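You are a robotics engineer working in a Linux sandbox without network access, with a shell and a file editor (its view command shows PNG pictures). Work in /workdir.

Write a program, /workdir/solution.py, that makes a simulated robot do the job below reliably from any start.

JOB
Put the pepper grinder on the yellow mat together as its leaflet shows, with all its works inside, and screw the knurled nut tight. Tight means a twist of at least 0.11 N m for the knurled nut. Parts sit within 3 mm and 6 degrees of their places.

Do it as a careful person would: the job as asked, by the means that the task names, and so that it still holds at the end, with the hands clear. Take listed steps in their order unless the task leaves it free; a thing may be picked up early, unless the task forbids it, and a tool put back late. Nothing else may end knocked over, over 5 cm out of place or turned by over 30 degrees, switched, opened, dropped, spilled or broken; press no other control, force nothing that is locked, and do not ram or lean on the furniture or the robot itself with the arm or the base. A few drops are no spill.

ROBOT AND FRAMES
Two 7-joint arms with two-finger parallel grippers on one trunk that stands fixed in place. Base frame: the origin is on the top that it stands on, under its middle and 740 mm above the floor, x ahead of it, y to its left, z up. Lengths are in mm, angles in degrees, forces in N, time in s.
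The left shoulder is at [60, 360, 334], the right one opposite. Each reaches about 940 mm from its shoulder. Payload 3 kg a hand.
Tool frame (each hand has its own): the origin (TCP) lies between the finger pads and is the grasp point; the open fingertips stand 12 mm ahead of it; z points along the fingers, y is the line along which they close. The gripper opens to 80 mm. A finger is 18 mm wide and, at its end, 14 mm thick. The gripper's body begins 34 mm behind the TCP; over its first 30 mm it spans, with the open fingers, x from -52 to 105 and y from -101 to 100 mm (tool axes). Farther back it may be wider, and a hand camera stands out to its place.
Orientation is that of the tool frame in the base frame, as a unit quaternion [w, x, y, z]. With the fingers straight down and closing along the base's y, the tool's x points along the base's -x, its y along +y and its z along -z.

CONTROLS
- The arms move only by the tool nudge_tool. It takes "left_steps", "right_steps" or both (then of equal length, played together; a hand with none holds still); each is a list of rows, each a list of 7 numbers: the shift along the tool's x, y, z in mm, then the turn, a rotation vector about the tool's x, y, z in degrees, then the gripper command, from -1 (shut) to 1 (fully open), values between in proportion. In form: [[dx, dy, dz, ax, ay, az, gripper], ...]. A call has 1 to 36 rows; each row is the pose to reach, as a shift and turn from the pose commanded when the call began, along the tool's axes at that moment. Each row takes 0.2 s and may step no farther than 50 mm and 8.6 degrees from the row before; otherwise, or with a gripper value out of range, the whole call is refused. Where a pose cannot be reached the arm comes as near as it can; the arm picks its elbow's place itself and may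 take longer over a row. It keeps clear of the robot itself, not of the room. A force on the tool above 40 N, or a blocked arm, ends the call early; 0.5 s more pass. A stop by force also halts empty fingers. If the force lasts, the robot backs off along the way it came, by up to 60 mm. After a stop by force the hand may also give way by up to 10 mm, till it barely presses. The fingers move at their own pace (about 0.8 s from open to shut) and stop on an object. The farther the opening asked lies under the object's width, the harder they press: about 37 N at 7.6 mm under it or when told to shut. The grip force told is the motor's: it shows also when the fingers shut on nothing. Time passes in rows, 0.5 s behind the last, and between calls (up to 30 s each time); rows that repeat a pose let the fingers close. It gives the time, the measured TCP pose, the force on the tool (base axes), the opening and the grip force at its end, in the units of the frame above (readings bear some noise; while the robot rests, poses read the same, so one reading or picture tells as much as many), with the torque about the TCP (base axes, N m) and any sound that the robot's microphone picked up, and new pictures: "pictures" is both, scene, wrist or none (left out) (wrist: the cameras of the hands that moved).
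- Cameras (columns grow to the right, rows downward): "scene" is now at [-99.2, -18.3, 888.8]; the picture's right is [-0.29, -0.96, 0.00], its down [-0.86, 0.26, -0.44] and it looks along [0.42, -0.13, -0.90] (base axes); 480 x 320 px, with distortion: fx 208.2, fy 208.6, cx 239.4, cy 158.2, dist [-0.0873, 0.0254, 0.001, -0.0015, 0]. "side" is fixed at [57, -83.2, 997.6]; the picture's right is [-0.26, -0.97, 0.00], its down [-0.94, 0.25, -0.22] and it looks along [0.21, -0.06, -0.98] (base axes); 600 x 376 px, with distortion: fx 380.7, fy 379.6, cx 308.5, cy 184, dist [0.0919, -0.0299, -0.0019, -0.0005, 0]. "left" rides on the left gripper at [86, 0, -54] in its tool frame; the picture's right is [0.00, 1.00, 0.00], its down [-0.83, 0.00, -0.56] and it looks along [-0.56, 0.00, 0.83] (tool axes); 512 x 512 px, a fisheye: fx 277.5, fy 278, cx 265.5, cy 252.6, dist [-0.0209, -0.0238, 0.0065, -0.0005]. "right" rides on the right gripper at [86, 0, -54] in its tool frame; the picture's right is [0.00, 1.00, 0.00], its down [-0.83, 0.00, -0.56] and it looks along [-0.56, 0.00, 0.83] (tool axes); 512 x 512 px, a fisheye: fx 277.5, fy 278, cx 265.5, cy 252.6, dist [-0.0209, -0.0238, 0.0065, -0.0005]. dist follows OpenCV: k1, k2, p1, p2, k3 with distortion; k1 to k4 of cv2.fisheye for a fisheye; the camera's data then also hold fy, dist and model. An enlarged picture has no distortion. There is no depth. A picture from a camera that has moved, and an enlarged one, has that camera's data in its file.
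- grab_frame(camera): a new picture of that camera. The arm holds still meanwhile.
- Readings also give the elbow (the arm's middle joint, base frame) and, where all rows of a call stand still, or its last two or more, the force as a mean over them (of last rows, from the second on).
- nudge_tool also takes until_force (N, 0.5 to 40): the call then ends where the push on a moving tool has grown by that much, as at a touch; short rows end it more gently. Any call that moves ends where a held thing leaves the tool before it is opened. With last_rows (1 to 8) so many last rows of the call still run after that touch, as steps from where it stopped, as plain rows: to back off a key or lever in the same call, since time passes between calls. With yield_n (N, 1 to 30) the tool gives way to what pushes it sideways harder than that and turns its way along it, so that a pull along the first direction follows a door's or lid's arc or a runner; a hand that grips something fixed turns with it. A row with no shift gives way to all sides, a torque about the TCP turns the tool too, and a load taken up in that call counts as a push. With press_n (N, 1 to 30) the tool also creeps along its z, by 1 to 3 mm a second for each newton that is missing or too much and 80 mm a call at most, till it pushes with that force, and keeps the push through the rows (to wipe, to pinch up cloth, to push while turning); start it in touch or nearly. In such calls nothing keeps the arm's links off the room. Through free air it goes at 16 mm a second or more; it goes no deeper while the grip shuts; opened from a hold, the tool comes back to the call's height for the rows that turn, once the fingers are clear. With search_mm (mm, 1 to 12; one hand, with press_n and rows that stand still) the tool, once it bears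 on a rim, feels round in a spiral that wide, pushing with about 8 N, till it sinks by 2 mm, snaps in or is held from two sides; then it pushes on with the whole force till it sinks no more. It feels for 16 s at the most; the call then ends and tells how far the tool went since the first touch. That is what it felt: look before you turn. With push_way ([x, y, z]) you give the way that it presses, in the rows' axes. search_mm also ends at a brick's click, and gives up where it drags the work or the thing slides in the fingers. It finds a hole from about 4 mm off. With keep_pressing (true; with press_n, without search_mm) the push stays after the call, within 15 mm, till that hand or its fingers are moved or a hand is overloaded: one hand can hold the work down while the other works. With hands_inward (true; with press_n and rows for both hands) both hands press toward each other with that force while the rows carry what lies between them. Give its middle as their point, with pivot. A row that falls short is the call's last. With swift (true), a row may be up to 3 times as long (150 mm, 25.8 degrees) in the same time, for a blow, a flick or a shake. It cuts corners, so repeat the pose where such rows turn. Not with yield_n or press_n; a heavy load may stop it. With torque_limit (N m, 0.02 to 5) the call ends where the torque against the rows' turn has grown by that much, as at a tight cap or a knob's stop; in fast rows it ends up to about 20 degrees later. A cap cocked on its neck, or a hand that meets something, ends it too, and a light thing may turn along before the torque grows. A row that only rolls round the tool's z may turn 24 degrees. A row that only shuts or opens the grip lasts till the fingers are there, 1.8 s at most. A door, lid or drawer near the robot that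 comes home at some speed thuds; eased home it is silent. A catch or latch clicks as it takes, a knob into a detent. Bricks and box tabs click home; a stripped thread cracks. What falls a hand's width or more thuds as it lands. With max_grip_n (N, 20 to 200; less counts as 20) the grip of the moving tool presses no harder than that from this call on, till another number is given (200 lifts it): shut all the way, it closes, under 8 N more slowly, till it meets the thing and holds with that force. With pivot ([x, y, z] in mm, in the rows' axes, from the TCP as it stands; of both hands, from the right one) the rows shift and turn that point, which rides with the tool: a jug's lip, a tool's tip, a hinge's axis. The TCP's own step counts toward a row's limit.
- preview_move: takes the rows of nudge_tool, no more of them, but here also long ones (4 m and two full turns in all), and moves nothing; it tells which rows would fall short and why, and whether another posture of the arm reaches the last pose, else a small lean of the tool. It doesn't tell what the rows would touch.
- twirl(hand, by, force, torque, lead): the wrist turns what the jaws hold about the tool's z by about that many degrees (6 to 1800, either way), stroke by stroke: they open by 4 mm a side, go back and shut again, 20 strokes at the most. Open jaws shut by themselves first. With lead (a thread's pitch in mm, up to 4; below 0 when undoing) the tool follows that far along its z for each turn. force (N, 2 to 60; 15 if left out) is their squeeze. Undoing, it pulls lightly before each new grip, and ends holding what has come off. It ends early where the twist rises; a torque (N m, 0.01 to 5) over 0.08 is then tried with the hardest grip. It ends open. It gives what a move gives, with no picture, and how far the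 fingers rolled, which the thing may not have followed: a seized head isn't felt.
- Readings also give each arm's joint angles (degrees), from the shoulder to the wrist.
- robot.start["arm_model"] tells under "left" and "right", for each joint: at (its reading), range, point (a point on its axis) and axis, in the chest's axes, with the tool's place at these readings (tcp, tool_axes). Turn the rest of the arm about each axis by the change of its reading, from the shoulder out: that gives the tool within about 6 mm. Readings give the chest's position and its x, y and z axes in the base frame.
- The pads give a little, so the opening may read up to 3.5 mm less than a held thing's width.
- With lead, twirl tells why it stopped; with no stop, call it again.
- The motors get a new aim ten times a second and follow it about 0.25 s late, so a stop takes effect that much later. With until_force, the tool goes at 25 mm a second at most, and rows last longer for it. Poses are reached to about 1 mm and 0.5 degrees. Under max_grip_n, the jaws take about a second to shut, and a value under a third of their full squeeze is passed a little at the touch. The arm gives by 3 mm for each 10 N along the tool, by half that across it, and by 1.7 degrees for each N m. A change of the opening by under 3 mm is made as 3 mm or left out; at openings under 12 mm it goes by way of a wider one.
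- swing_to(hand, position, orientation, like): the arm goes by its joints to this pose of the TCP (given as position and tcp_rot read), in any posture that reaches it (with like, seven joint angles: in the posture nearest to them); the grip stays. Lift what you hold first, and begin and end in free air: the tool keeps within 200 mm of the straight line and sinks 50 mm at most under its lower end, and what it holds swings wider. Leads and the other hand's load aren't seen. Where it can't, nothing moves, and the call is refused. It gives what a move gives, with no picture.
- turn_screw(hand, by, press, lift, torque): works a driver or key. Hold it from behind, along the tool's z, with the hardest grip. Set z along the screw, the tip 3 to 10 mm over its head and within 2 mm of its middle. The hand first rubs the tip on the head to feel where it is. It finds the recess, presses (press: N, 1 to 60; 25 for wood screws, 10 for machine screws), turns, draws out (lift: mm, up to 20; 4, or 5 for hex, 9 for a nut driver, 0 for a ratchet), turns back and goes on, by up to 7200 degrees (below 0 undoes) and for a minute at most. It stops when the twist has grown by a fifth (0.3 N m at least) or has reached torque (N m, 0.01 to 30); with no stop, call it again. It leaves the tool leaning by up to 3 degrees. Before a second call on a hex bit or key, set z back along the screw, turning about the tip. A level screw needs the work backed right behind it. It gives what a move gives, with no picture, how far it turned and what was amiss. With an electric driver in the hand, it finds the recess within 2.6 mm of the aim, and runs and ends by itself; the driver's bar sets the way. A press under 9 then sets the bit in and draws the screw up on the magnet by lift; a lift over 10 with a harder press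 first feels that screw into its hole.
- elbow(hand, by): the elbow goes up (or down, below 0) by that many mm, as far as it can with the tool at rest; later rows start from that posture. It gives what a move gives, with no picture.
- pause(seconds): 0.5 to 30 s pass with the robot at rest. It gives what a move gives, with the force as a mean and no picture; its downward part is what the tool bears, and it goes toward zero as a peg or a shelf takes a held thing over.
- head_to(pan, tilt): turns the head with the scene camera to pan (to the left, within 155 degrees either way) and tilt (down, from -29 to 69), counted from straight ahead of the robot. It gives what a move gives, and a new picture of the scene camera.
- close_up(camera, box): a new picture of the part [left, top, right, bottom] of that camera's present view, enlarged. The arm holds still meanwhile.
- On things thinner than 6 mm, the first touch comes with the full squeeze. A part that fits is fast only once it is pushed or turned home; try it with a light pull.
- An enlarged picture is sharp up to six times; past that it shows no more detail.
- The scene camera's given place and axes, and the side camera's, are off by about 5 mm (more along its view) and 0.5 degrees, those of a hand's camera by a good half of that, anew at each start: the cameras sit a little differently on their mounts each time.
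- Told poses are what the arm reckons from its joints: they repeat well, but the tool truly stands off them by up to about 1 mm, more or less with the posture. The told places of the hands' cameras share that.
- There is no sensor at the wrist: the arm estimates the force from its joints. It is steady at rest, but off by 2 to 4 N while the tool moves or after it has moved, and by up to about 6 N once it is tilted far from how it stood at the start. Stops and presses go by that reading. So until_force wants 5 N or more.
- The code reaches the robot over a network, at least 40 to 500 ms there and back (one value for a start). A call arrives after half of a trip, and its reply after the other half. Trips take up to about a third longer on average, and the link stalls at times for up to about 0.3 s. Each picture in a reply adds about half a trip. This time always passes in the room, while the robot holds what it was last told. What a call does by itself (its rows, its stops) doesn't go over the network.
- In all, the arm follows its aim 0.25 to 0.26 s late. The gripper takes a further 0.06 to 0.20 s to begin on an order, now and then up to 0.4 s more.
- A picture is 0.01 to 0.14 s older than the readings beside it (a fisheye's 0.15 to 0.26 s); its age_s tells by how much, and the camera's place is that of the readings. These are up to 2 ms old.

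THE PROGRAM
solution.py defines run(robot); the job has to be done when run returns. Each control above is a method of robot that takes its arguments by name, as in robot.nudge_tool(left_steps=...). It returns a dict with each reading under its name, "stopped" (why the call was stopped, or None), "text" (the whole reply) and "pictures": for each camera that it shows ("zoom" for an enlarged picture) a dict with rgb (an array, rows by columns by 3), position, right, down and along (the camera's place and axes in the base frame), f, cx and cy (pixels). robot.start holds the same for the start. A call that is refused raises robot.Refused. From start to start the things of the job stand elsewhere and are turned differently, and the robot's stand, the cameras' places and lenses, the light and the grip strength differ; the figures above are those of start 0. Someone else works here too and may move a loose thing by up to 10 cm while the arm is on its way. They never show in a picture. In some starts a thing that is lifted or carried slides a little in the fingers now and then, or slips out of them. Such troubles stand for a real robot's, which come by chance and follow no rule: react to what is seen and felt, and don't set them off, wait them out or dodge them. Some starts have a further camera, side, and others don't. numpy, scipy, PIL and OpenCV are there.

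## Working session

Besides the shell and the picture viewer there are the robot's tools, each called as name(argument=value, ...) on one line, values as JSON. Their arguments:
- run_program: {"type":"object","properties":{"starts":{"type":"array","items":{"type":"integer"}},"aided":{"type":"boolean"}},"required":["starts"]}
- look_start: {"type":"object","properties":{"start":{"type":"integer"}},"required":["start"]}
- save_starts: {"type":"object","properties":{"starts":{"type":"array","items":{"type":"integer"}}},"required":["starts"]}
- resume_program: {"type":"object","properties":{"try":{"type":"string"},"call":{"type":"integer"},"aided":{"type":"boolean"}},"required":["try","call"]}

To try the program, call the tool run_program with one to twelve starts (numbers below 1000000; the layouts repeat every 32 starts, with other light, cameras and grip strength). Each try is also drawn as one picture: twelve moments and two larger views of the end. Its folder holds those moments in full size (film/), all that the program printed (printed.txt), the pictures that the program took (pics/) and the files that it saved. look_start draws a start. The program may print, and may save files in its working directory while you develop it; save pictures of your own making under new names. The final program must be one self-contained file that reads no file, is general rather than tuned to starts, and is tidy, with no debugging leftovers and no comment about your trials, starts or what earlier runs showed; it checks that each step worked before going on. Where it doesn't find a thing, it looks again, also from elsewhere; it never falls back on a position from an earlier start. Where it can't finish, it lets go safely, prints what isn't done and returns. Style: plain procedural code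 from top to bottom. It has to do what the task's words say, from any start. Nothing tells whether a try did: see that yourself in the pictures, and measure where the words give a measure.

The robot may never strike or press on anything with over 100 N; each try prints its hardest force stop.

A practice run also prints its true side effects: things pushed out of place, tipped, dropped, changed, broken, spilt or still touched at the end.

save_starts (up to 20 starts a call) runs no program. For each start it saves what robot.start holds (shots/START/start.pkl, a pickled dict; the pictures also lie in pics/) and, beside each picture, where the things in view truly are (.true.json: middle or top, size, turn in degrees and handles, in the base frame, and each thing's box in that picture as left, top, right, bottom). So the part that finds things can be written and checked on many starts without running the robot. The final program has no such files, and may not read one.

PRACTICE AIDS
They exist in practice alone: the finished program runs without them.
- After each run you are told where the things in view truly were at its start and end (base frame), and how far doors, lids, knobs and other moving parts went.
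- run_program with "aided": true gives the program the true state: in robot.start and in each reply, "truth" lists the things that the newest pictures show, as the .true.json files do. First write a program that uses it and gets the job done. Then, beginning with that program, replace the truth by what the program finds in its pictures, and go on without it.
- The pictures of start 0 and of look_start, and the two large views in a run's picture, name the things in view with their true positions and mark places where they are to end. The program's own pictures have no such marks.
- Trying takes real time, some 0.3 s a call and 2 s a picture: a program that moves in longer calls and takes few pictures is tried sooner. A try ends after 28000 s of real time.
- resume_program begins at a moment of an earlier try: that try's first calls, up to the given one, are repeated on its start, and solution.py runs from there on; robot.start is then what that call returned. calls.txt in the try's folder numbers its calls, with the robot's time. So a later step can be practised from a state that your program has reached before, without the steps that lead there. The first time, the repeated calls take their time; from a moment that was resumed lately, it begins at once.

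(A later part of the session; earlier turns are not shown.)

```bash
cd /workdir; for s in 0 8 2; do echo "== $s"; grep -v "REFUSED\|DBG found" runs/037_start$s/log.txt | sed 's/np.float64//g' | cut -c1-230 | tail -9; done; echo "== 13";  grep -v "REFUSED\|DBG found [^n]\|DBG grinder\|survey" runs/037_start13/log.txt | cut -c1-210 | sed -n '/take nut/,$p'
```

```text
== 0
  [209] !! truth moved head [ 326. -175.   18.  -63.    0.] -> [ 320. -190.   18.  -61.    0.]
  [209] >> nudge_tool ['stopped in row 4 (right hand): the held thing left the tool; the commanded pose is now the measured one']
Looking round again: the body slipped out of the fingers.
  [211] !! truth moved body [ 513.  -94.   26. -179.   92.] -> [ 479.  -94.   26. -179.   92.]
DBG grinder spindle [ 428.23 -273.78    0.3    -0.      0.      0.28] 0.82
  [234] survey 3 cpu 12 missing [] {'spindle': [1.0, 0.0, 0, (0.0)], 'cone': [1.0, 0.0, 0, (0.0)], 'ring': [2.0, 1.0, 0, (0.0)], 'spring': [1.0, 0.0, 0, (0.0)], 'bush': [-1.0, -0.0, 0, (0.0)], 'nut': [0.0, 1.0, 0, (0.0)], 'head': 
  [234] enter: none of 0
Not finished: the body is out of reach. Not fitted: body, bush, head, nut.
calls 234 cpu 53.206517311
== 8
  [174] fit 24 look_at_spindle spindle [ 414.67 -641.41   -0.17    0.05   -0.04   50.56] d [ 0.26  0.59 -0.47  0.05 -0.04 -0.21] found [0.86 0.8 ] T [ 414. -642.   67. -130.    0.]
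  [175] fit 25 check_load body [ 462.35 -671.09  149.67   -0.37    0.15  -19.68] d [-0.45  0.07 -0.17 -0.37  0.15  0.04] found [0.87] T [ 462. -672.  193.    2.    0.]
DBG insert (0, 0, 0) depth 117.15900738298328 of 117.1999989457635 [-1.1  0.6 -1.4]
  [184] enter #0 of 4 lean -0  cost 0.0 gap 25 [ 414.67 -641.41  159.83] [ -34.    4.   -5.  143.    1.   34. -180.]
  [186] fit 26 look_at_spindle spindle [ 414.4  -642.19    0.62    0.01   -0.     50.86] d [-0.28 -0.78  0.32  0.01 -0.    0.3 ] found [0.9] T [ 414. -642.   67. -130.    0.]
  [187] fit 27 is_seated body [ 414.53 -642.19    6.35   -0.71   -0.06   50.91] d [ 0.14  0.01 -0.08 -0.71 -0.06  0.04] found [0.89] T [ 414. -641.   49.    2.    0.]
  [188] enter: none of 0
Not finished: the bush is out of reach. Not fitted: bush, head, nut.
calls 188 cpu 27.138100667
== 2
  [34] fit 0 take spindle [ 257.31 -257.51    0.41   -0.     -0.     -6.61] d [ 1.36 -1.43  0.11  0.   -0.   -3.46] found [0.89] T [ 257. -257.   67.   83.    0.]
  [40] fit 1 check_load spindle [ 256.44 -256.18  202.02    0.1    -0.18   -3.67] d [ 0.23 -0.27  1.31  0.1  -0.18  2.94] found [0.8] T [ 255. -256.  267.   87.    0.]
  [41] >> swing_to ['heard: thud', 'stopped (right hand): the held thing left the tool; the commanded pose is now the measured one']
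Looking round again: the spindle slipped out of the fingers.
  [65] survey 2 cpu 34 missing [] {'bush': [1.0, 1.0, 0, (0.0)], 'ring': [2.0, -1.0, 0, (0.0)], 'cone': [1.0, -1.0, 0, (0.0)], 'body': [3.0, 0.0, 0, (0.0)], 'head': [-1.0, -1.0, 0, (0.0)], 'spring': [-0.0, 2.0, 0, (0.0)], 'nut': [
  survey spindle [ 255.08 -307.69   28.62   95.89  -31.71 -108.3 ] [0.65 0.46] T [ 235. -370.   15. -169.  101.]
  [65] enter: none of 0
Not finished: the spindle is out of reach. Not fitted: cone, ring, spring, body, bush, head, nut.
calls 65 cpu 49.380288715
== 13
  [357] fit 41 take nut [ 358.6  -481.75    0.16    0.     -0.     -0.07] d [-0.82 -0.08 -0.14  0.   -0.   -0.06] found [0.58] T [ 359. -482.    9. -125.    0.]
  [363] fit 42 check_load nut [ 359.8  -481.89  200.91    0.13   -0.     -0.02] d [ 0.02 -0.27 -0.85  0.13 -0.    0.04] found [0.55] T [ 360. -482.  210. -125.    0.]
  [363] enter: none of 0
  [366] >> nudge_tool ['heard: thud', 'stopped in row 2 (right hand): the held thing left the tool; the commanded pose is now the measured one']
Looking round again: the nut slipped out of the fingers.
DBG found nut False [ 435.21 -496.18   17.5  -177.13  -32.02 -159.4 ] 0.87
  [394] enter #0 of 40 lean 20  cost 5.2 gap 25 [ 435.21 -496.18   16.35] [ -10.   12.   -5.  152.   84.   15. -126.]
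  [395] fit 43 take nut [ 435.05 -497.2    16.74   65.18 -167.79   42.56] d [  -0.16   -1.01   -0.75  242.31 -135.76  201.96] found [0.49] T [ 434. -497.    9.   69.  180.]
  [401] fit 44 check_load nut [ 435.47 -495.69  216.21 -176.38  -34.39 -157.6 ] d [   0.44    0.17   -0.23 -241.64  133.37 -200.22] found [0.68] T [ 434. -496.  208.   68.  180.]
  [404] enter #0 of 103 lean -41  cost 14.4 gap 19 [ 412.29 -532.49   18.21] [-53.  18.  14. 143.  46.  49.  27.]
  [405] fit 45 check_load nut [ 412.8  -532.57   70.27 -114.87   30.71  -74.27] d [ 0.68  0.48  0.36 -0.01 -0.76  0.88] found [0.63] T [ 414. -525.   67.  -46.  119.]
Looking round again: the toppled nut has been turned.
DBG found nut False [ 417.3  -515.69   17.5   -34.19 -176.72  -21.81] 0.94
  [437] enter #0 of 70 lean 20  cost 3.9 gap 25 [ 417.3  -515.69   16.35] [ -42.   11.   17.  153.   50.   22. -133.]
  [438] fit 46 take nut [ 416.9  -516.04   16.61  141.19 -111.65  102.92] d [ -0.4   -0.35  -0.89 175.38  65.07 124.73] found [0.51] T [ 417. -516.    9.  -79.  180.]
  [444] fit 47 check_load nut [ 417.88 -514.85  216.9   -33.85 -176.45  -22.05] d [   0.41    0.69   -0.31 -175.07  -64.84 -124.99] found [0.61] T [ 417. -516.  209.  -79.  180.]
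  [447] enter #0 of 103 lean -41  cost 14.4 gap 19 [ 412.06 -533.08   18.13] [-55.  18.  16. 144.  45.  48.  27.]
  [448] fit 48 check_load nut [ 412.12 -533.12   69.58 -115.04   31.45  -45.87] d [ 0.27 -0.14  0.34 -0.39 -0.04 -0.01] found [0.67] T [ 414. -526.   67.  136.  119.]
Looking round again: the toppled nut has been turned.
DBG found nut False [ 417.24 -515.32   17.5  -171.21   55.58  143.92] 0.89
  [480] enter #0 of 70 lean 20  cost 3.9 gap 25 [ 417.24 -515.32   16.35] [ -41.   11.   16.  153.   51.   22. -134.]
  [481] fit 49 take nut [ 416.97 -515.32   16.8   179.84    7.67 -174.83] d [  -0.27   -0.     -0.7   351.04  -47.9  -318.74] found [0.57] T [ 417. -516.    9.   92.  180.]
  [487] fit 50 check_load nut [ 417.76 -514.83  216.93  -56.48  170.83   36.81] d [   0.62    0.51   -0.06 -236.31  163.16  211.64] found [0.65] T [ 417. -516.  209.   92.  180.]
  [488] >> swing_to ['heard: thud', 'stopped (right hand): the held thing left the tool; the commanded pose is now the measured one']
Looking round again: the nut slipped out of the fingers.
DBG found nut False [ 415.39 -517.06   17.5  -172.65   50.9   147.17] 0.87
  [515] enter #0 of 70 lean 20  cost 3.9 gap 25 [ 415.39 -517.06   16.35] [ -39.   11.   14.  153.   52.   23. -135.]
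  [516] fit 51 take nut [ 415.33 -517.45   16.81  174.38  -44.64  151.51] d [ -0.06  -0.39  -0.69 347.03 -95.54   4.34] found [0.54] T [ 411. -522.   10.   93.  143.]
  [522] fit 52 check_load nut [ 415.39 -516.65  216.78   91.92  153.75  -61.55] d [   0.17    0.61   -0.12  -82.46  198.37 -213.08] found [0.64] T [ 415. -517.  209.   88.  179.]
  [525] enter #0 of 103 lean -41  cost 14.4 gap 18 [ 412.22 -532.54   17.78] [-54.  18.  15. 144.  46.  48.  26.]
  [526] fit 53 check_load nut [ 412.21 -532.9    68.59 -115.11   29.68  -44.28] d [ 0.46  0.25 -0.57  0.34  0.88 -0.95] found [0.65] T [ 414. -526.   66.  -55.  119.]
Looking round again: the toppled nut has been turned.
DBG found nut False [ 416.96 -515.61   17.5   -51.33 -172.53  -33.04] 0.95
  [558] enter #0 of 70 lean 20  cost 3.9 gap 25 [ 416.96 -515.61   16.35] [ -41.   11.   16.  153.   51.   22. -133.]
  [559] fit 54 take nut [ 416.4  -515.74   16.93  148.07 -102.35  110.42] d [ -0.56  -0.13  -0.57 199.4   70.18 143.45] found [0.55] T [ 416. -516.    9.  -62.  180.]
  [565] fit 55 check_load nut [ 417.22 -515.32  216.2    78.81  161.54  -52.48] d [   0.      0.28   -0.73  -69.29  263.85 -162.93] found [0.68] T [ 417. -516.  208.  -62.  180.]
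  [568] >> nudge_tool ['heard: thud', 'stopped in row 3 (right hand): the held thing left the tool; the commanded pose is now the measured one']
Looking round again: the nut slipped out of the fingers.
DBG found nut False [ 423.72 -488.55   17.5  -174.18   45.39  150.82] 0.9
  [596] enter #0 of 61 lean 20  cost 4.1 gap 21 [ 423.72 -488.55   16.35] [ -27.   10.    7.  154.   57.   22. -135.]
  [597] fit 56 take nut [ 423.76 -488.91   16.79  171.22  -55.53  144.19] d [   0.04   -0.36   -0.71  345.4  -100.92   -6.63] found [0.52] T [ 423. -489.    9.  118.  180.]
  [603] fit 57 check_load nut [ 423.26 -489.87  213.3    -3.69 -177.91   -2.24] d [   0.19   -1.11   -3.69 -174.92 -122.42 -146.45] found [0.23] T [ 423. -489.  204.  115.  180.]
  [606] enter #0 of 83 lean -41  cost 14.3 gap 18 [ 411.61 -536.68   17.98] [-54.  18.  15. 143.  45.  49.  26.]
  [607] fit 58 check_load nut [ 412.86 -531.97   66.9  -114.96   30.11  -44.3 ] d [ 0.8   1.21 -2.02 -2.13 -4.45  3.56] found [0.6] T [ 415. -525.   64.  -33.  119.]
Looking round again: the toppled nut has been turned.
DBG found nut False [ 416.89 -515.2    17.5  -176.87   33.43  158.59] 0.87
  [639] enter #0 of 70 lean 20  cost 3.9 gap 25 [ 416.89 -515.2    16.35] [ -42.   11.   17.  153.   51.   22. -134.]
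  [640] fit 59 take nut [ 416.64 -515.97   16.62  169.99  -59.19  142.04] d [ -0.25  -0.77  -0.88 346.86 -92.62 -16.55] found [0.52] T [ 416. -516.    9.  -64.  180.]
  [646] fit 60 check_load nut [ 417.16 -514.58  217.41  165.81   69.71 -134.08] d [   0.6     0.38   -0.21   -4.19  128.87 -276.14] found [0.65] T [ 417. -515.  209.  -64.  180.]
  [649] enter #0 of 103 lean -41  cost 14.4 gap 18 [ 412.52 -532.84   17.76] [-55.  18.  16. 143.  45.  48.  27.]
  [650] fit 61 check_load nut [ 413.1  -532.32   67.39 -116.37   30.71  -44.34] d [ 0.85  0.62 -2.17 -1.43  0.16  0.18] found [0.67] T [ 415. -525.   65.  146.  120.]
Looking round again: the toppled nut has been turned.
DBG found nut False [ 416.71 -515.87   17.5   -29.52 -177.56  -18.82] 0.94
  [682] enter #0 of 70 lean 20  cost 3.9 gap 25 [ 416.71 -515.87   16.35] [ -41.   11.   16.  154.   51.   22. -134.]
  [683] fit 62 take nut [ 416.49 -515.91   16.65  137.18 -116.54   99.33] d [ -0.23  -0.04  -0.84 166.7   61.02 118.15] found [0.47] T [ 416. -516.    9.  127.  180.]
  [689] fit 63 check_load nut [ 416.65 -515.71  215.75  179.91   -1.6   179.  ] d [  0.31   0.26  -1.4   42.7  114.91  79.65] found [0.56] T [ 416. -517.  208.  120.  180.]
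  [692] enter #0 of 103 lean -41  cost 14.4 gap 18 [ 412.   -534.     17.87] [-54.  18.  15. 143.  46.  48.  26.]
  [693] fit 64 check_load nut [ 412.66 -533.27   69.41 -115.13   30.78  -44.66] d [ 0.41 -0.1   0.37 -0.23  0.09  0.25] found [0.63] T [ 414. -526.   66.  -30.  119.]
Looking round again: the toppled nut has been turned.
DBG found nut False [ 417.59 -515.46   17.5  -133.08  121.2    95.37] 0.9
  [725] enter #0 of 70 lean 20  cost 3.9 gap 25 [ 417.59 -515.46   16.35] [ -43.   11.   18.  153.   50.   22. -134.]
  [726] fit 65 take nut [ 417.08 -515.95   16.81  164.74  -72.53  132.6 ] d [  -0.51   -0.49   -0.69  297.82 -193.73   37.23] found [0.54] T [ 417. -516.    9.  -58.  180.]
  [732] fit 66 check_load nut [ 418.04 -514.98  216.43  -30.64 -177.06  -19.45] d [   0.35    0.44   -0.58 -195.4  -104.57 -152.08] found [0.63] T [ 418. -516.  209.  -58.  180.]
  [735] enter #0 of 103 lean -41  cost 14.4 gap 18 [ 412.16 -533.01   17.85] [-55.  18.  16. 144.  46.  48.  27.]
  [736] fit 67 check_load nut [ 412.43 -533.26   69.19 -114.65   31.77  -45.45] d [ 0.38 -0.21  0.15  0.01  0.33 -0.15] found [0.66] T [ 414. -526.   66.  150.  119.]
Looking round again: the toppled nut has been turned.
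Not finished: the nut keeps going astray. Not fitted: nut.
calls 741 cpu 96.980144013
```

```bash
cd /workdir; for s in 1 15; do echo "== $s"; grep -v "REFUSED\|DBG found [^n]\|DBG grinder\|survey" runs/037_start$s/log.txt | cut -c1-200 | sed -n '/take nut/,$p'; done; grep -h -B3 -A2 "above 40\|40 N" runs/037_start1/log.txt | cut -c1-250; cat runs/037_start*/log.txt | grep -c REFUSED; ls -la --time-style=full-iso runs/037_start*/film.png
```

```text
== 1
  [257] fit 38 take nut [ 265.69 -193.47    0.11    0.     -0.      0.23] d [ 0.16 -1.4  -0.17  0.   -0.    0.16] found [0.61] T [ 266. -192.    9.   31.    0.]
  [258] >> nudge_tool ['stops so far: 1, the hardest at 40 N']
  [259] >> nudge_tool ['stops so far: 1, the hardest at 40 N']
  [260] >> nudge_tool ['stops so far: 1, the hardest at 40 N']
  [261] >> nudge_tool ['stops so far: 1, the hardest at 40 N']
  [262] >> nudge_tool ['stops so far: 1, the hardest at 40 N']
  [263] fit 39 check_load nut [ 265.44 -191.02  199.94    0.91   -0.39    0.26] d [ 0.28  0.72 -1.07  0.91 -0.39  0.03] found [0.53] T [ 265. -191.  209.   31.    0.]
  [263] enter: none of 0
  [264] >> swing_to ['stops so far: 1, the hardest at 40 N']
  [266] >> nudge_tool ['stops so far: 1, the hardest at 40 N']
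  [266] enter #0 of 21 lean -26  cost 0.0 gap 25 [363.69 -79.59  18.77] [ 39.  19.   4. 135.  -3.  52.   0.]
  [267] fit 40 check_load nut [363.92 -79.34  52.29   0.54  -0.27   0.33] d [-0.19 -0.23  0.16  0.54 -0.27  0.07] found [0.51] T [364. -79.  62.  31.   1.]
  [268] >> nudge_tool ['stops so far: 1, the hardest at 40 N']
  [269] >> nudge_tool ['stops so far: 1, the hardest at 40 N', "stopped in row 6 (right hand): the force on the tool changed by as much as was asked; the commanded pose now lies on the row's line, as 
  [270] >> nudge_tool ['stops so far: 1, the hardest at 40 N']
  [271] >> nudge_tool ['stops so far: 1, the hardest at 40 N']
  [272] >> nudge_tool ['stops so far: 1, the hardest at 40 N']
  [273] >> swing_to ['stops so far: 1, the hardest at 40 N']
  [275] >> nudge_tool ['stops so far: 1, the hardest at 40 N']
  [275] enter #0 of 153 lean -0  cost 0.6 gap 25 [363.84 -78.91  15.3 ] [ 74.  14. -26. 152.  23.  16. -49.]
  [276] fit 41 take nut [364.31 -79.29   0.19   0.    -0.     0.89] d [ 0.47 -0.38 -0.11  0.   -0.    0.57] found [0.64] T [364. -78.   9.  31.   0.]
  [277] >> nudge_tool ['stops so far: 1, the hardest at 40 N']
  [278] >> nudge_tool ['stops so far: 1, the hardest at 40 N']
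  [279] >> nudge_tool ['stops so far: 1, the hardest at 40 N']
  [280] >> nudge_tool ['stops so far: 1, the hardest at 40 N']
  [281] >> nudge_tool ['stops so far: 1, the hardest at 40 N']
  [282] fit 42 check_load nut [363.88 -77.37 198.98   1.42  -0.35   1.2 ] d [ 0.42  1.9  -1.42  1.42 -0.35  0.31] found [0.64] T [364. -78. 209.  31.   0.]
  [283] >> swing_to ['stops so far: 1, the hardest at 40 N']
  [285] >> nudge_tool ['stops so far: 1, the hardest at 40 N']
  [285] enter #0 of 5 lean -1  cost 0.0 gap 25 [ 454.79 -221.03  144.41] [  27.   -6.    2.  154.   -2.   31. -104.]
  [286] >> nudge_tool ['stops so far: 1, the hardest at 40 N']
  [288] >> nudge_tool ['stops so far: 1, the hardest at 40 N']
  [289] fit 43 look_at_spindle spindle [ 453.6  -220.08    0.62   -0.      0.     -4.54] d [ 0.11 -0.24  0.32 -0.    0.   -0.12] found [0.56 0.59] T [ 454. -219.   67.  -94.    0.]
  [290] fit 44 check_load nut [ 395.18 -187.22  149.19    0.58    0.56   61.32] d [-0.02  0.28 -0.04  0.58  0.56  0.12] found [0.64] T [ 397. -188.  159.   91.    1.]
  [291] >> nudge_tool ['stops so far: 1, the hardest at 40 N']
  [292] >> nudge_tool ['stops so far: 1, the hardest at 40 N']
  [293] >> nudge_tool ['stops so far: 1, the hardest at 40 N', "stopped in row 5 (right hand): the force on the tool changed by as much as was asked; the commanded pose now lies on the row's line, as 
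DBG nut depth 2.4563409991143317 [-0.7  1.1 -0.8]
  [294] >> nudge_tool ['stops so far: 1, the hardest at 40 N']
  [295] !! truth moved spindle [ 455. -221.   67.  -94.    0.] -> [ 453. -217.   68. -109.    1.]
  [295] !! truth moved cone [ 455. -221.   15.   86.    0.] -> [ 451. -218.   15.   71.    1.]
  [295] !! truth moved ring [ 455. -222.   15.   63.    0.] -> [ 451. -218.   16.   48.    1.]
  [295] !! truth moved spring [ 455. -221.   33.  119.    0.] -> [ 452. -217.   33.  104.    1.]
  [295] !! truth moved body [ 456. -221.   49.  -25.    0.] -> [ 452. -218.   49.  -40.    1.]
  [295] !! truth moved bush [ 456. -221.   93.  -41.    0.] -> [ 453. -217.   93.  -55.    1.]
  [295] !! truth moved head [ 455. -221.  110.  -94.    0.] -> [ 453. -217.  110. -109.    1.]
  [295] >> nudge_tool ['stops so far: 1, the hardest at 40 N']
  [296] >> nudge_tool ['stops so far: 1, the hardest at 40 N']
  [297] >> nudge_tool ['stops so far: 1, the hardest at 40 N']
  [298] >> nudge_tool ['stops so far: 1, the hardest at 40 N']
  [299] >> nudge_tool ['stops so far: 1, the hardest at 40 N']
  [300] fit 45 look_at_nut nut [ 450.96 -218.09  132.57   -0.     -0.      0.03] d [-1.99  2.16  0.9  -0.   -0.    0.03] found [0.45] T [ 452. -217.  142. -125.    0.]
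  [301] >> nudge_tool ['stops so far: 1, the hardest at 40 N']
  [302] >> nudge_tool ['stops so far: 1, the hardest at 40 N']
  [303] >> nudge_tool ['stops so far: 1, the hardest at 40 N']
  [304] >> nudge_tool ['stops so far: 1, the hardest at 40 N']
  [305] >> nudge_tool ['stops so far: 1, the hardest at 40 N']
  [306] >> nudge_tool ['stops so far: 1, the hardest at 40 N']
  [307] >> nudge_tool ['stops so far: 1, the hardest at 40 N']
  [308] >> nudge_tool ['stops so far: 1, the hardest at 40 N']
  [309] fit 46 look_at_nut nut [ 450.77 -218.29  131.61   -0.     -0.     -0.01] d [-0.2  -0.2  -0.95 -0.   -0.   -0.01] found [0.49] T [ 452. -217.  141.  -45.    0.]
  [310] >> nudge_tool ['stops so far: 1, the hardest at 40 N']
  [311] >> nudge_tool ['stops so far: 1, the hardest at 40 N']
  [312] >> nudge_tool ['stops so far: 1, the hardest at 40 N']
  [313] >> nudge_tool ['stops so far: 1, the hardest at 40 N']
  [314] >> nudge_tool ['stops so far: 1, the hardest at 40 N']
  [315] >> nudge_tool ['stops so far: 1, the hardest at 40 N']
  [316] >> nudge_tool ['stops so far: 1, the hardest at 40 N']
  [317] >> nudge_tool ['stops so far: 1, the hardest at 40 N']
  [318] fit 47 look_at_nut nut [ 450.64 -217.99  130.87    0.     -0.     -0.01] d [-0.13  0.3  -0.74  0.   -0.   -0.01] found [0.52] T [ 451. -217.  140.   36.    0.]
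  [319] >> nudge_tool ['stops so far: 1, the hardest at 40 N']
  [320] >> nudge_tool ['stops so far: 1, the hardest at 40 N']
  [321] >> nudge_tool ['stops so far: 1, the hardest at 40 N']
  [322] >> nudge_tool ['stops so far: 1, the hardest at 40 N']
  [323] >> nudge_tool ['stops so far: 1, the hardest at 40 N']
  [324] >> nudge_tool ['stops so far: 1, the hardest at 40 N']
  [325] >> nudge_tool ['stops so far: 1, the hardest at 40 N']
  [326] >> nudge_tool ['stops so far: 1, the hardest at 40 N']
  [327] fit 48 look_at_nut nut [ 450.05 -217.5   129.82   -0.     -0.     -0.01] d [-0.59  0.49 -1.04 -0.   -0.   -0.01] found [0.59] T [ 451. -217.  139.  116.    0.]
  [328] >> nudge_tool ['stops so far: 1, the hardest at 40 N']
  [329] >> nudge_tool ['stops so far: 1, the hardest at 40 N']
  [330] >> nudge_tool ['stops so far: 1, the hardest at 40 N']
  [331] >> nudge_tool ['stops so far: 1, the hardest at 40 N']
  [332] >> nudge_tool ['stops so far: 1, the hardest at 40 N']
  [333] >> nudge_tool ['stops so far: 1, the hardest at 40 N']
  [334] >> nudge_tool ['stops so far: 1, the hardest at 40 N']
  [335] >> nudge_tool ['stops so far: 1, the hardest at 40 N']
  [336] fit 49 look_at_nut nut [ 449.67 -217.88  129.43    0.      0.      0.01] d [-0.38 -0.38 -0.39  0.    0.    0.01] found [0.49] T [ 450. -217.  139. -164.    0.]
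  [337] >> nudge_tool ['stops so far: 1, the hardest at 40 N']
  [338] >> nudge_tool ['stops so far: 1, the hardest at 40 N']
  [339] >> nudge_tool ['stops so far: 1, the hardest at 40 N']
  [340] >> nudge_tool ['stops so far: 1, the hardest at 40 N']
  [341] >> nudge_tool ['stops so far: 1, the hardest at 40 N']
  [342] >> nudge_tool ['stops so far: 1, the hardest at 40 N']
  [343] >> nudge_tool ['stops so far: 1, the hardest at 40 N']
  [344] >> nudge_tool ['stops so far: 1, the hardest at 40 N']
  [345] fit 50 look_at_nut nut [ 448.78 -217.9   128.1    -0.     -0.      0.01] d [-0.89 -0.01 -1.34 -0.   -0.    0.01] found [0.62] T [ 450. -217.  138.  -84.    0.]
  [346] >> nudge_tool ['stops so far: 1, the hardest at 40 N']
  [347] >> nudge_tool ['stops so far: 1, the hardest at 40 N']
  [348] >> nudge_tool ['stops so far: 1, the hardest at 40 N']
  [349] >> nudge_tool ['stops so far: 1, the hardest at 40 N']
  [350] >> nudge_tool ['stops so far: 1, the hardest at 40 N']
  [351] >> nudge_tool ['stops so far: 1, the hardest at 40 N']
  [352] >> nudge_tool ['stops so far: 1, the hardest at 40 N']
  [353] >> nudge_tool ['stops so far: 1, the hardest at 40 N']
  [354] fit 51 look_at_nut nut [ 448.53 -217.89  128.02    0.      0.      0.01] d [-0.25  0.01 -0.08  0.    0.    0.01] found [0.49] T [ 449. -217.  137.   -4.    0.]
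  [355] >> nudge_tool ['stops so far: 1, the hardest at 40 N']
  [356] >> nudge_tool ['stops so far: 1, the hardest at 40 N']
  [357] >> nudge_tool ['stops so far: 1, the hardest at 40 N']
  [358] >> nudge_tool ['stops so far: 1, the hardest at 40 N']
  [359] >> nudge_tool ['stops so far: 1, the hardest at 40 N']
  [360] >> nudge_tool ['stops so far: 1, the hardest at 40 N']
  [361] >> nudge_tool ['stops so far: 1, the hardest at 40 N']
  [362] >> nudge_tool ['stops so far: 1, the hardest at 40 N']
  [363] fit 52 look_at_nut nut [ 448.61 -217.39  127.69   -0.      0.01    0.03] d [ 0.08  0.5  -0.32 -0.    0.01  0.03] found [0.55] T [ 449. -217.  136.   84.    0.]
  [364] >> nudge_tool ['stops so far: 1, the hardest at 40 N']
  [365] >> nudge_tool ['stops so far: 1, the hardest at 40 N']
  [366] >> nudge_tool ['stops so far: 1, the hardest at 40 N']
  [367] >> nudge_tool ['stops so far: 1, the hardest at 40 N']
  [368] >> nudge_tool ['stops so far: 1, the hardest at 40 N']
  [369] >> nudge_tool ['stops so far: 1, the hardest at 40 N']
  [370] >> nudge_tool ['stops so far: 1, the hardest at 40 N']
  [371] >> nudge_tool ['stops so far: 1, the hardest at 40 N']
  [372] >> nudge_tool ['stops so far: 1, the hardest at 40 N']
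  [373] >> nudge_tool ['stops so far: 1, the hardest at 40 N']
  [374] >> nudge_tool ['stops so far: 1, the hardest at 40 N']
  [375] >> nudge_tool ['stops so far: 1, the hardest at 40 N']
  [376] >> nudge_tool ['stops so far: 1, the hardest at 40 N']
  [377] >> nudge_tool ['stops so far: 1, the hardest at 40 N']
DBG twist -0.085 14 tq,lag,F,z [ -0.1   -0.06  -2.24 144.9 ] [0.07 0.07 0.7  0.35] 145.0 spindle [ 449. -217.   67. -179.    0.]
  [378] >> nudge_tool ['stops so far: 1, the hardest at 40 N']
  [379] >> nudge_tool ['stops so far: 1, the hardest at 40 N']
  [380] fit 53 look_at_nut nut [ 448.5  -217.48  127.65   -0.      0.01    0.04] d [-0.1  -0.09 -0.05 -0.    0.01  0.04] found [0.57] T [ 449. -217.  136.   84.    0.]
  [381] >> nudge_tool ['stops so far: 1, the hardest at 40 N']
  [382] >> nudge_tool ['stops so far: 1, the hardest at 40 N']
  [383] >> nudge_tool ['stops so far: 1, the hardest at 40 N']
  [384] >> nudge_tool ['stops so far: 1, the hardest at 40 N']
  [385] >> nudge_tool ['stops so far: 1, the hardest at 40 N']
  [386] >> nudge_tool ['stops so far: 1, the hardest at 40 N']
  [387] >> nudge_tool ['stops so far: 1, the hardest at 40 N']
  [388] >> nudge_tool ['stops so far: 1, the hardest at 40 N']
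  [389] >> nudge_tool ['stops so far: 1, the hardest at 40 N']
  [390] >> nudge_tool ['stops so far: 1, the hardest at 40 N']
  [391] >> nudge_tool ['stops so far: 1, the hardest at 40 N']
  [392] >> nudge_tool ['stops so far: 1, the hardest at 40 N']
  [393] >> nudge_tool ['stops so far: 1, the hardest at 40 N']
  [394] >> nudge_tool ['stops so far: 1, the hardest at 40 N']
  [395] >> nudge_tool ['stops so far: 1, the hardest at 40 N']
  [396] >> nudge_tool ['stops so far: 1, the hardest at 40 N']
  [397] >> nudge_tool ['stops so far: 1, the hardest at 40 N']
DBG twist 0.037 14 tq,lag,F,z [ -0.04   0.19  12.53 142.18] [0.06 0.08 0.53 0.07] 142.2 spindle [ 451. -217.   67.  -60.    0.]
  [398] >> nudge_tool ['stops so far: 1, the hardest at 40 N']
  [399] >> nudge_tool ['stops so far: 1, the hardest at 40 N']
  [400] >> nudge_tool ['stops so far: 1, the hardest at 40 N']
  [401] >> nudge_tool ['stops so far: 1, the hardest at 40 N']
  [402] fit 54 look_at_nut nut [ 448.67 -219.1   127.8    -0.      0.01   -0.  ] d [ 0.17 -1.62  0.15 -0.    0.01 -0.  ] found [0.55] T [ 449. -219.  136. -174.    0.]
  [403] >> nudge_tool ['stops so far: 1, the hardest at 40 N']
  [404] >> nudge_tool ['stops so far: 1, the hardest at 40 N']
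  [405] >> nudge_tool ['stops so far: 1, the hardest at 40 N']
  [406] >> nudge_tool ['stops so far: 1, the hardest at 40 N']
  [407] >> nudge_tool ['stops so far: 1, the hardest at 40 N']
  [408] >> nudge_tool ['stops so far: 1, the hardest at 40 N']
  [409] >> nudge_tool ['stops so far: 1, the hardest at 40 N']
  [410] >> nudge_tool ['stops so far: 1, the hardest at 40 N']
  [411] >> nudge_tool ['stops so far: 1, the hardest at 40 N']
  [412] >> nudge_tool ['stops so far: 1, the hardest at 40 N']
  [413] >> nudge_tool ['stops so far: 1, the hardest at 40 N']
  [414] >> nudge_tool ['stops so far: 1, the hardest at 40 N']
  [415] >> nudge_tool ['stops so far: 1, the hardest at 40 N']
  [416] >> nudge_tool ['stops so far: 1, the hardest at 40 N']
  [417] >> nudge_tool ['stops so far: 1, the hardest at 40 N']
  [418] >> nudge_tool ['stops so far: 1, the hardest at 40 N']
  [419] >> nudge_tool ['stops so far: 1, the hardest at 40 N']
DBG twist 0.049 14 tq,lag,F,z [ -0.03   0.2   12.67 142.24] [0.06 0.08 1.37 0.14] 142.1 spindle [ 452. -218.   67.   42.    0.]
  [420] >> nudge_tool ['stops so far: 1, the hardest at 40 N']
  [421] >> nudge_tool ['stops so far: 1, the hardest at 40 N']
  [422] >> nudge_tool ['stops so far: 1, the hardest at 40 N']
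  [423] >> nudge_tool ['stops so far: 1, the hardest at 40 N']
  [424] fit 55 look_at_nut nut [ 448.8  -219.25  127.51   -0.      0.01    0.02] d [ 0.13 -0.15 -0.28 -0.    0.01  0.02] found [0.55] T [ 449. -218.  136.  -76.    0.]
  [425] >> nudge_tool ['stops so far: 1, the hardest at 40 N']
  [426] >> nudge_tool ['stops so far: 1, the hardest at 40 N']
  [427] >> nudge_tool ['stops so far: 1, the hardest at 40 N']
  [428] >> nudge_tool ['stops so far: 1, the hardest at 40 N']
  [429] >> nudge_tool ['stops so far: 1, the hardest at 40 N']
  [430] >> nudge_tool ['stops so far: 1, the hardest at 40 N']
  [431] >> nudge_tool ['stops so far: 1, the hardest at 40 N']
  [432] >> nudge_tool ['stops so far: 1, the hardest at 40 N']
  [433] >> nudge_tool ['stops so far: 1, the hardest at 40 N']
  [434] >> nudge_tool ['stops so far: 1, the hardest at 40 N']
  [435] >> nudge_tool ['stops so far: 1, the hardest at 40 N']
  [436] >> nudge_tool ['stops so far: 1, the hardest at 40 N']
  [437] >> nudge_tool ['stops so far: 1, the hardest at 40 N']
  [438] >> nudge_tool ['stops so far: 1, the hardest at 40 N']
  [439] >> nudge_tool ['stops so far: 1, the hardest at 40 N']
  [440] >> nudge_tool ['stops so far: 1, the hardest at 40 N']
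  [441] >> nudge_tool ['stops so far: 1, the hardest at 40 N']
DBG twist 0.074 14 tq,lag,F,z [  0.01   0.2   14.25 142.27] [0.06 0.12 0.88 0.1 ] 142.5 spindle [ 451. -216.   67.  163.    0.]
< truncated lines 199-352 >
... row's line, as far along as the tool got"]
  [270] >> nudge_tool ['stops so far: 1, the hardest at 40 N']
  [271] >> nudge_tool ['stops so far: 1, the hardest at 40 N']
  [272] >> nudge_tool ['stops so far: 1, the hardest at 40 N']
  [273] >> swing_to ['stops so far: 1, the hardest at 40 N']
  [275] >> nudge_tool ['stops so far: 1, the hardest at 40 N']
  [275] enter #0 of 153 lean -0  cost 0.6 gap 25 [363.84 -78.91  15.3 ] [ 74.  14. -26. 152.  23.  16. -49.]
  [276] fit 41 take nut [364.31 -79.29   0.19   0.    -0.     0.89] d [ 0.47 -0.38 -0.11  0.   -0.    0.57] found [0.64] T [364. -78.   9.  31.   0.]
  [277] >> nudge_tool ['stops so far: 1, the hardest at 40 N']
  [278] >> nudge_tool ['stops so far: 1, the hardest at 40 N']
  [279] >> nudge_tool ['stops so far: 1, the hardest at 40 N']
  [280] >> nudge_tool ['stops so far: 1, the hardest at 40 N']
  [281] >> nudge_tool ['stops so far: 1, the hardest at 40 N']
  [282] fit 42 check_load nut [363.88 -77.37 198.98   1.42  -0.35   1.2 ] d [ 0.42  1.9  -1.42  1.42 -0.35  0.31] found [0.64] T [364. -78. 209.  31.   0.]
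  [283] >> swing_to ['stops so far: 1, the hardest at 40 N']
  [285] >> nudge_tool ['stops so far: 1, the hardest at 40 N']
  [285] enter #0 of 5 lean -1  cost 0.0 gap 25 [ 454.79 -221.03  144.41] [  27.   -6.    2.  154.   -2.   31. -104.]
  [286] >> nudge_tool ['stops so far: 1, the hardest at 40 N']
  [288] >> nudge_tool ['stops so far: 1, the hardest at 40 N']
  [289] fit 43 look_at_spindle spindle [ 453.6  -220.08    0.62   -0.      0.     -4.54] d [ 0.11 -0.24  0.32 -0.    0.   -0.12] found [0.56 0.59] T [ 454. -219.   67.  -94.    0.]
  [290] fit 44 check_load nut [ 395.18 -187.22  149.19    0.58    0.56   61.32] d [-0.02  0.28 -0.04  0.58  0.56  0.12] found [0.64] T [ 397. -188.  159.   91.    1.]
  [291] >> nudge_tool ['stops so far: 1, the hardest at 40 N']
  [292] >> nudge_tool ['stops so far: 1, the hardest at 40 N']
  [293] >> nudge_tool ['stops so far: 1, the hardest at 40 N', "stopped in row 5 (right hand): the force on the tool changed by as much as was asked; the commanded pose now lies on the row's line, as far along as the tool got"]
DBG nut depth 2.4563409991143317 [-0.7  1.1 -0.8]
  [294] >> nudge_tool ['stops so far: 1, the hardest at 40 N']
  [295] !! truth moved spindle [ 455. -221.   67.  -94.    0.] -> [ 453. -217.   68. -109.    1.]
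  [295] !! truth moved cone [ 455. -221.   15.   86.    0.] -> [ 451. -218.   15.   71.    1.]
--
  [295] !! truth moved body [ 456. -221.   49.  -25.    0.] -> [ 452. -218.   49.  -40.    1.]
  [295] !! truth moved bush [ 456. -221.   93.  -41.    0.] -> [ 453. -217.   93.  -55.    1.]
  [295] !! truth moved head [ 455. -221.  110.  -94.    0.] -> [ 453. -217.  110. -109.    1.]
  [295] >> nudge_tool ['stops so far: 1, the hardest at 40 N']
  [296] >> nudge_tool ['stops so far: 1, the hardest at 40 N']
  [297] >> nudge_tool ['stops so far: 1, the hardest at 40 N']
  [298] >> nudge_tool ['stops so far: 1, the hardest at 40 N']
  [299] >> nudge_tool ['stops so far: 1, the hardest at 40 N']
  [300] fit 45 look_at_nut nut [ 450.96 -218.09  132.57   -0.     -0.      0.03] d [-1.99  2.16  0.9  -0.   -0.    0.03] found [0.45] T [ 452. -217.  142. -125.    0.]
  [301] >> nudge_tool ['stops so far: 1, the hardest at 40 N']
  [302] >> nudge_tool ['stops so far: 1, the hardest at 40 N']
  [303] >> nudge_tool ['stops so far: 1, the hardest at 40 N']
  [304] >> nudge_tool ['stops so far: 1, the hardest at 40 N']
  [305] >> nudge_tool ['stops so far: 1, the hardest at 40 N']
  [306] >> nudge_tool ['stops so far: 1, the hardest at 40 N']
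  [307] >> nudge_tool ['stops so far: 1, the hardest at 40 N']
  [308] >> nudge_tool ['stops so far: 1, the hardest at 40 N']
  [309] fit 46 look_at_nut nut [ 450.77 -218.29  131.61   -0.     -0.     -0.01] d [-0.2  -0.2  -0.95 -0.   -0.   -0.01] found [0.49] T [ 452. -217.  141.  -45.    0.]
  [310] >> nudge_tool ['stops so far: 1, the hardest at 40 N']
  [311] >> nudge_tool ['stops so far: 1, the hardest at 40 N']
  [312] >> nudge_tool ['stops so far: 1, the hardest at 40 N']
  [313] >> nudge_tool ['stops so far: 1, the hardest at 40 N']
  [314] >> nudge_tool ['stops so far: 1, the hardest at 40 N']
  [315] >> nudge_tool ['stops so far: 1, the hardest at 40 N']
  [316] >> nudge_tool ['stops so far: 1, the hardest at 40 N']
  [317] >> nudge_tool ['stops so far: 1, the hardest at 40 N']
  [318] fit 47 look_at_nut nut [ 450.64 -217.99  130.87    0.     -0.     -0.01] d [-0.13  0.3  -0.74  0.   -0.   -0.01] found [0.52] T [ 451. -217.  140.   36.    0.]
  [319] >> nudge_tool ['stops so far: 1, the hardest at 40 N']
  [320] >> nudge_tool ['stops so far: 1, the hardest at 40 N']
  [321] >> nudge_tool ['stops so far: 1, the hardest at 40 N']
  [322] >> nudge_tool ['stops so far: 1, the hardest at 40 N']
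  [323] >> nudge_tool ['stops so far: 1, the hardest at 40 N']
  [324] >> nudge_tool ['stops so far: 1, the hardest at 40 N']
  [325] >> nudge_tool ['stops so far: 1, the hardest at 40 N']
  [326] >> nudge_tool ['stops so far: 1, the hardest at 40 N']
  [327] fit 48 look_at_nut nut [ 450.05 -217.5   129.82   -0.     -0.     -0.01] d [-0.59  0.49 -1.04 -0.   -0.   -0.01] found [0.59] T [ 451. -217.  139.  116.    0.]
  [328] >> nudge_tool ['stops so far: 1, the hardest at 40 N']
  [329] >> nudge_tool ['stops so far: 1, the hardest at 40 N']
  [330] >> nudge_tool ['stops so far: 1, the hardest at 40 N']
  [331] >> nudge_tool ['stops so far: 1, the hardest at 40 N']
  [332] >> nudge_tool ['stops so far: 1, the hardest at 40 N']
  [333] >> nudge_tool ['stops so far: 1, the hardest at 40 N']
  [334] >> nudge_tool ['stops so far: 1, the hardest at 40 N']
  [335] >> nudge_tool ['stops so far: 1, the hardest at 40 N']
  [336] fit 49 look_at_nut nut [ 449.67 -217.88  129.43    0.      0.      0.01] d [-0.38 -0.38 -0.39  0.    0.    0.01] found [0.49] T [ 450. -217.  139. -164.    0.]
  [337] >> nudge_tool ['stops so far: 1, the hardest at 40 N']
  [338] >> nudge_tool ['stops so far: 1, the hardest at 40 N']
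  [339] >> nudge_tool ['stops so far: 1, the hardest at 40 N']
  [340] >> nudge_tool ['stops so far: 1, the hardest at 40 N']
  [341] >> nudge_tool ['stops so far: 1, the hardest at 40 N']
  [342] >> nudge_tool ['stops so far: 1, the hardest at 40 N']
  [343] >> nudge_tool ['stops so far: 1, the hardest at 40 N']
  [344] >> nudge_tool ['stops so far: 1, the hardest at 40 N']
  [345] fit 50 look_at_nut nut [ 448.78 -217.9   128.1    -0.     -0.      0.01] d [-0.89 -0.01 -1.34 -0.   -0.    0.01] found [0.62] T [ 450. -217.  138.  -84.    0.]
  [346] >> nudge_tool ['stops so far: 1, the hardest at 40 N']
  [347] >> nudge_tool ['stops so far: 1, the hardest at 40 N']
  [348] >> nudge_tool ['stops so far: 1, the hardest at 40 N']
  [349] >> nudge_tool ['stops so far: 1, the hardest at 40 N']
  [350] >> nudge_tool ['stops so far: 1, the hardest at 40 N']
  [351] >> nudge_tool ['stops so far: 1, the hardest at 40 N']
  [352] >> nudge_tool ['stops so far: 1, the hardest at 40 N']
  [353] >> nudge_tool ['stops so far: 1, the hardest at 40 N']
  [354] fit 51 look_at_nut nut [ 448.53 -217.89  128.02    0.      0.      0.01] d [-0.25  0.01 -0.08  0.    0.    0.01] found [0.49] T [ 449. -217.  137.   -4.    0.]
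  [355] >> nudge_tool ['stops so far: 1, the hardest at 40 N']
  [356] >> nudge_tool ['stops so far: 1, the hardest at 40 N']
  [357] >> nudge_tool ['stops so far: 1, the hardest at 40 N']
  [358] >> nudge_tool ['stops so far: 1, the hardest at 40 N']
  [359] >> nudge_tool ['stops so far: 1, the hardest at 40 N']
  [360] >> nudge_tool ['stops so far: 1, the hardest at 40 N']
  [361] >> nudge_tool ['stops so far: 1, the hardest at 40 N']
  [362] >> nudge_tool ['stops so far: 1, the hardest at 40 N']
  [363] fit 52 look_at_nut nut [ 448.61 -217.39  127.69   -0.      0.01    0.03] d [ 0.08  0.5  -0.32 -0.    0.01  0.03] found [0.55] T [ 449. -217.  136.   84.    0.]
  [364] >> nudge_tool ['stops so far: 1, the hardest at 40 N']
  [365] >> nudge_tool ['stops so far: 1, the hardest at 40 N']
  [366] >> nudge_tool ['stops so far: 1, the hardest at 40 N']
  [367] >> nudge_tool ['stops so far: 1, the hardest at 40 N']
  [368] >> nudge_tool ['stops so far: 1, the hardest at 40 N']
  [369] >> nudge_tool ['stops so far: 1, the hardest at 40 N']
  [370] >> nudge_tool ['stops so far: 1, the hardest at 40 N']
  [371] >> nudge_tool ['stops so far: 1, the hardest at 40 N']
  [372] >> nudge_tool ['stops so far: 1, the hardest at 40 N']
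  [373] >> nudge_tool ['stops so far: 1, the hardest at 40 N']
  [374] >> nudge_tool ['stops so far: 1, the hardest at 40 N']
  [375] >> nudge_tool ['stops so far: 1, the hardest at 40 N']
  [376] >> nudge_tool ['stops so far: 1, the hardest at 40 N']
  [377] >> nudge_tool ['stops so far: 1, the hardest at 40 N']
DBG twist -0.085 14 tq,lag,F,z [ -0.1   -0.06  -2.24 144.9 ] [0.07 0.07 0.7  0.35] 145.0 spindle [ 449. -217.   67. -179.    0.]
  [378] >> nudge_tool ['stops so far: 1, the hardest at 40 N']
  [379] >> nudge_tool ['stops so far: 1, the hardest at 40 N']
  [380] fit 53 look_at_nut nut [ 448.5  -217.48  127.65   -0.      0.01    0.04] d [-0.1  -0.09 -0.05 -0.    0.01  0.04] found [0.57] T [ 449. -217.  136.   84.    0.]
  [381] >> nudge_tool ['stops so far: 1, the hardest at 40 N']
  [382] >> nudge_tool ['stops so far: 1, the hardest at 40 N']
  [383] >> nudge_tool ['stops so far: 1, the hardest at 40 N']
  [384] >> nudge_tool ['stops so far: 1, the hardest at 40 N']
  [385] >> nudge_tool ['stops so far: 1, the hardest at 40 N']
  [386] >> nudge_tool ['stops so far: 1, the hardest at 40 N']
  [387] >> nudge_tool ['stops so far: 1, the hardest at 40 N']
  [388] >> nudge_tool ['stops so far: 1, the hardest at 40 N']
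  [389] >> nudge_tool ['stops so far: 1, the hardest at 40 N']
  [390] >> nudge_tool ['stops so far: 1, the hardest at 40 N']
  [391] >> nudge_tool ['stops so far: 1, the hardest at 40 N']
  [392] >> nudge_tool ['stops so far: 1, the hardest at 40 N']
  [393] >> nudge_tool ['stops so far: 1, the hardest at 40 N']
  [394] >> nudge_tool ['stops so far: 1, the hardest at 40 N']
  [395] >> nudge_tool ['stops so far: 1, the hardest at 40 N']
  [396] >> nudge_tool ['stops so far: 1, the hardest at 40 N']
  [397] >> nudge_tool ['stops so far: 1, the hardest at 40 N']
DBG twist 0.037 14 tq,lag,F,z [ -0.04   0.19  12.53 142.18] [0.06 0.08 0.53 0.07] 142.2 spindle [ 451. -217.   67.  -60.    0.]
  [398] >> nudge_tool ['stops so far: 1, the hardest at 40 N']
  [399] >> nudge_tool ['stops so far: 1, the hardest at 40 N']
  [400] >> nudge_tool ['stops so far: 1, the hardest at 40 N']
  [401] >> nudge_tool ['stops so far: 1, the hardest at 40 N']
  [402] fit 54 look_at_nut nut [ 448.67 -219.1   127.8    -0.      0.01   -0.  ] d [ 0.17 -1.62  0.15 -0.    0.01 -0.  ] found [0.55] T [ 449. -219.  136. -174.    0.]
  [403] >> nudge_tool ['stops so far: 1, the hardest at 40 N']
  [404] >> nudge_tool ['stops so far: 1, the hardest at 40 N']
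  [405] >> nudge_tool ['stops so far: 1, the hardest at 40 N']
  [406] >> nudge_tool ['stops so far: 1, the hardest at 40 N']
  [407] >> nudge_tool ['stops so far: 1, the hardest at 40 N']
  [408] >> nudge_tool ['stops so far: 1, the hardest at 40 N']
  [409] >> nudge_tool ['stops so far: 1, the hardest at 40 N']
  [410] >> nudge_tool ['stops so far: 1, the hardest at 40 N']
  [411] >> nudge_tool ['stops so far: 1, the hardest at 40 N']
  [412] >> nudge_tool ['stops so far: 1, the hardest at 40 N']
  [413] >> nudge_tool ['stops so far: 1, the hardest at 40 N']
  [414] >> nudge_tool ['stops so far: 1, the hardest at 40 N']
  [415] >> nudge_tool ['stops so far: 1, the hardest at 40 N']
  [416] >> nudge_tool ['stops so far: 1, the hardest at 40 N']
  [417] >> nudge_tool ['stops so far: 1, the hardest at 40 N']
  [418] >> nudge_tool ['stops so far: 1, the hardest at 40 N']
  [419] >> nudge_tool ['stops so far: 1, the hardest at 40 N']
DBG twist 0.049 14 tq,lag,F,z [ -0.03   0.2   12.67 142.24] [0.06 0.08 1.37 0.14] 142.1 spindle [ 452. -218.   67.   42.    0.]
  [420] >> nudge_tool ['stops so far: 1, the hardest at 40 N']
  [421] >> nudge_tool ['stops so far: 1, the hardest at 40 N']
  [422] >> nudge_tool ['stops so far: 1, the hardest at 40 N']
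  [423] >> nudge_tool ['stops so far: 1, the hardest at 40 N']
  [424] fit 55 look_at_nut nut [ 448.8  -219.25  127.51   -0.      0.01    0.02] d [ 0.13 -0.15 -0.28 -0.    0.01  0.02] found [0.55] T [ 449. -218.  136.  -76.    0.]
  [425] >> nudge_tool ['stops so far: 1, the hardest at 40 N']
  [426] >> nudge_tool ['stops so far: 1, the hardest at 40 N']
  [427] >> nudge_tool ['stops so far: 1, the hardest at 40 N']
  [428] >> nudge_tool ['stops so far: 1, the hardest at 40 N']
  [429] >> nudge_tool ['stops so far: 1, the hardest at 40 N']
  [430] >> nudge_tool ['stops so far: 1, the hardest at 40 N']
  [431] >> nudge_tool ['stops so far: 1, the hardest at 40 N']
  [432] >> nudge_tool ['stops so far: 1, the hardest at 40 N']
  [433] >> nudge_tool ['stops so far: 1, the hardest at 40 N']
  [434] >> nudge_tool ['stops so far: 1, the hardest at 40 N']
  [435] >> nudge_tool ['stops so far: 1, the hardest at 40 N']
  [436] >> nudge_tool ['stops so far: 1, the hardest at 40 N']
  [437] >> nudge_tool ['stops so far: 1, the hardest at 40 N']
  [438] >> nudge_tool ['stops so far: 1, the hardest at 40 N']
  [439] >> nudge_tool ['stops so far: 1, the hardest at 40 N']
  [440] >> nudge_tool ['stops so far: 1, the hardest at 40 N']
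  [441] >> nudge_tool ['stops so far: 1, the hardest at 40 N']
DBG twist 0.074 14 tq,lag,F,z [  0.01   0.2   14.25 142.27] [0.06 0.12 0.88 0.1 ] 142.5 spindle [ 451. -216.   67.  163.    0.]
  [442] >> nudge_tool ['stops so far: 1, the hardest at 40 N']
  [443] >> nudge_tool ['stops so far: 1, the hardest at 40 N']
  [444] >> nudge_tool ['stops so far: 1, the hardest at 40 N']
  [445] >> nudge_tool ['stops so far: 1, the hardest at 40 N']
  [446] fit 56 look_at_nut nut [ 448.67 -217.65  127.56   -0.      0.01    0.03] d [-0.13  1.6   0.05 -0.    0.01  0.03] found [0.57] T [ 449. -217.  136.   41.    0.]
The pepper grinder is put together and its nut is tight.
  [447] >> nudge_tool ['stops so far: 1, the hardest at 40 N']
  [448] >> nudge_tool ['stops so far: 1, the hardest at 40 N']
calls 448 cpu 34.239433686
0
-rw-r--r-- 1 agent agent 1627183 1970-01-01 00:00:00.000000000 +0000 runs/037_start0/film.png
-rw-r--r-- 1 agent agent 1576541 1970-01-01 00:00:00.000000000 +0000 runs/037_start1/film.png
-rw-r--r-- 1 agent agent 1582827 1970-01-01 00:00:00.000000000 +0000 runs/037_start13/film.png
-rw-r--r-- 1 agent agent 1639107 1970-01-01 00:00:00.000000000 +0000 runs/037_start15/film.png
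-rw-r--r-- 1 agent agent 1589775 1970-01-01 00:00:00.000000000 +0000 runs/037_start2/film.png
-rw-r--r-- 1 agent agent 1550674 1970-01-01 00:00:00.000000000 +0000 runs/037_start8/film.png
```

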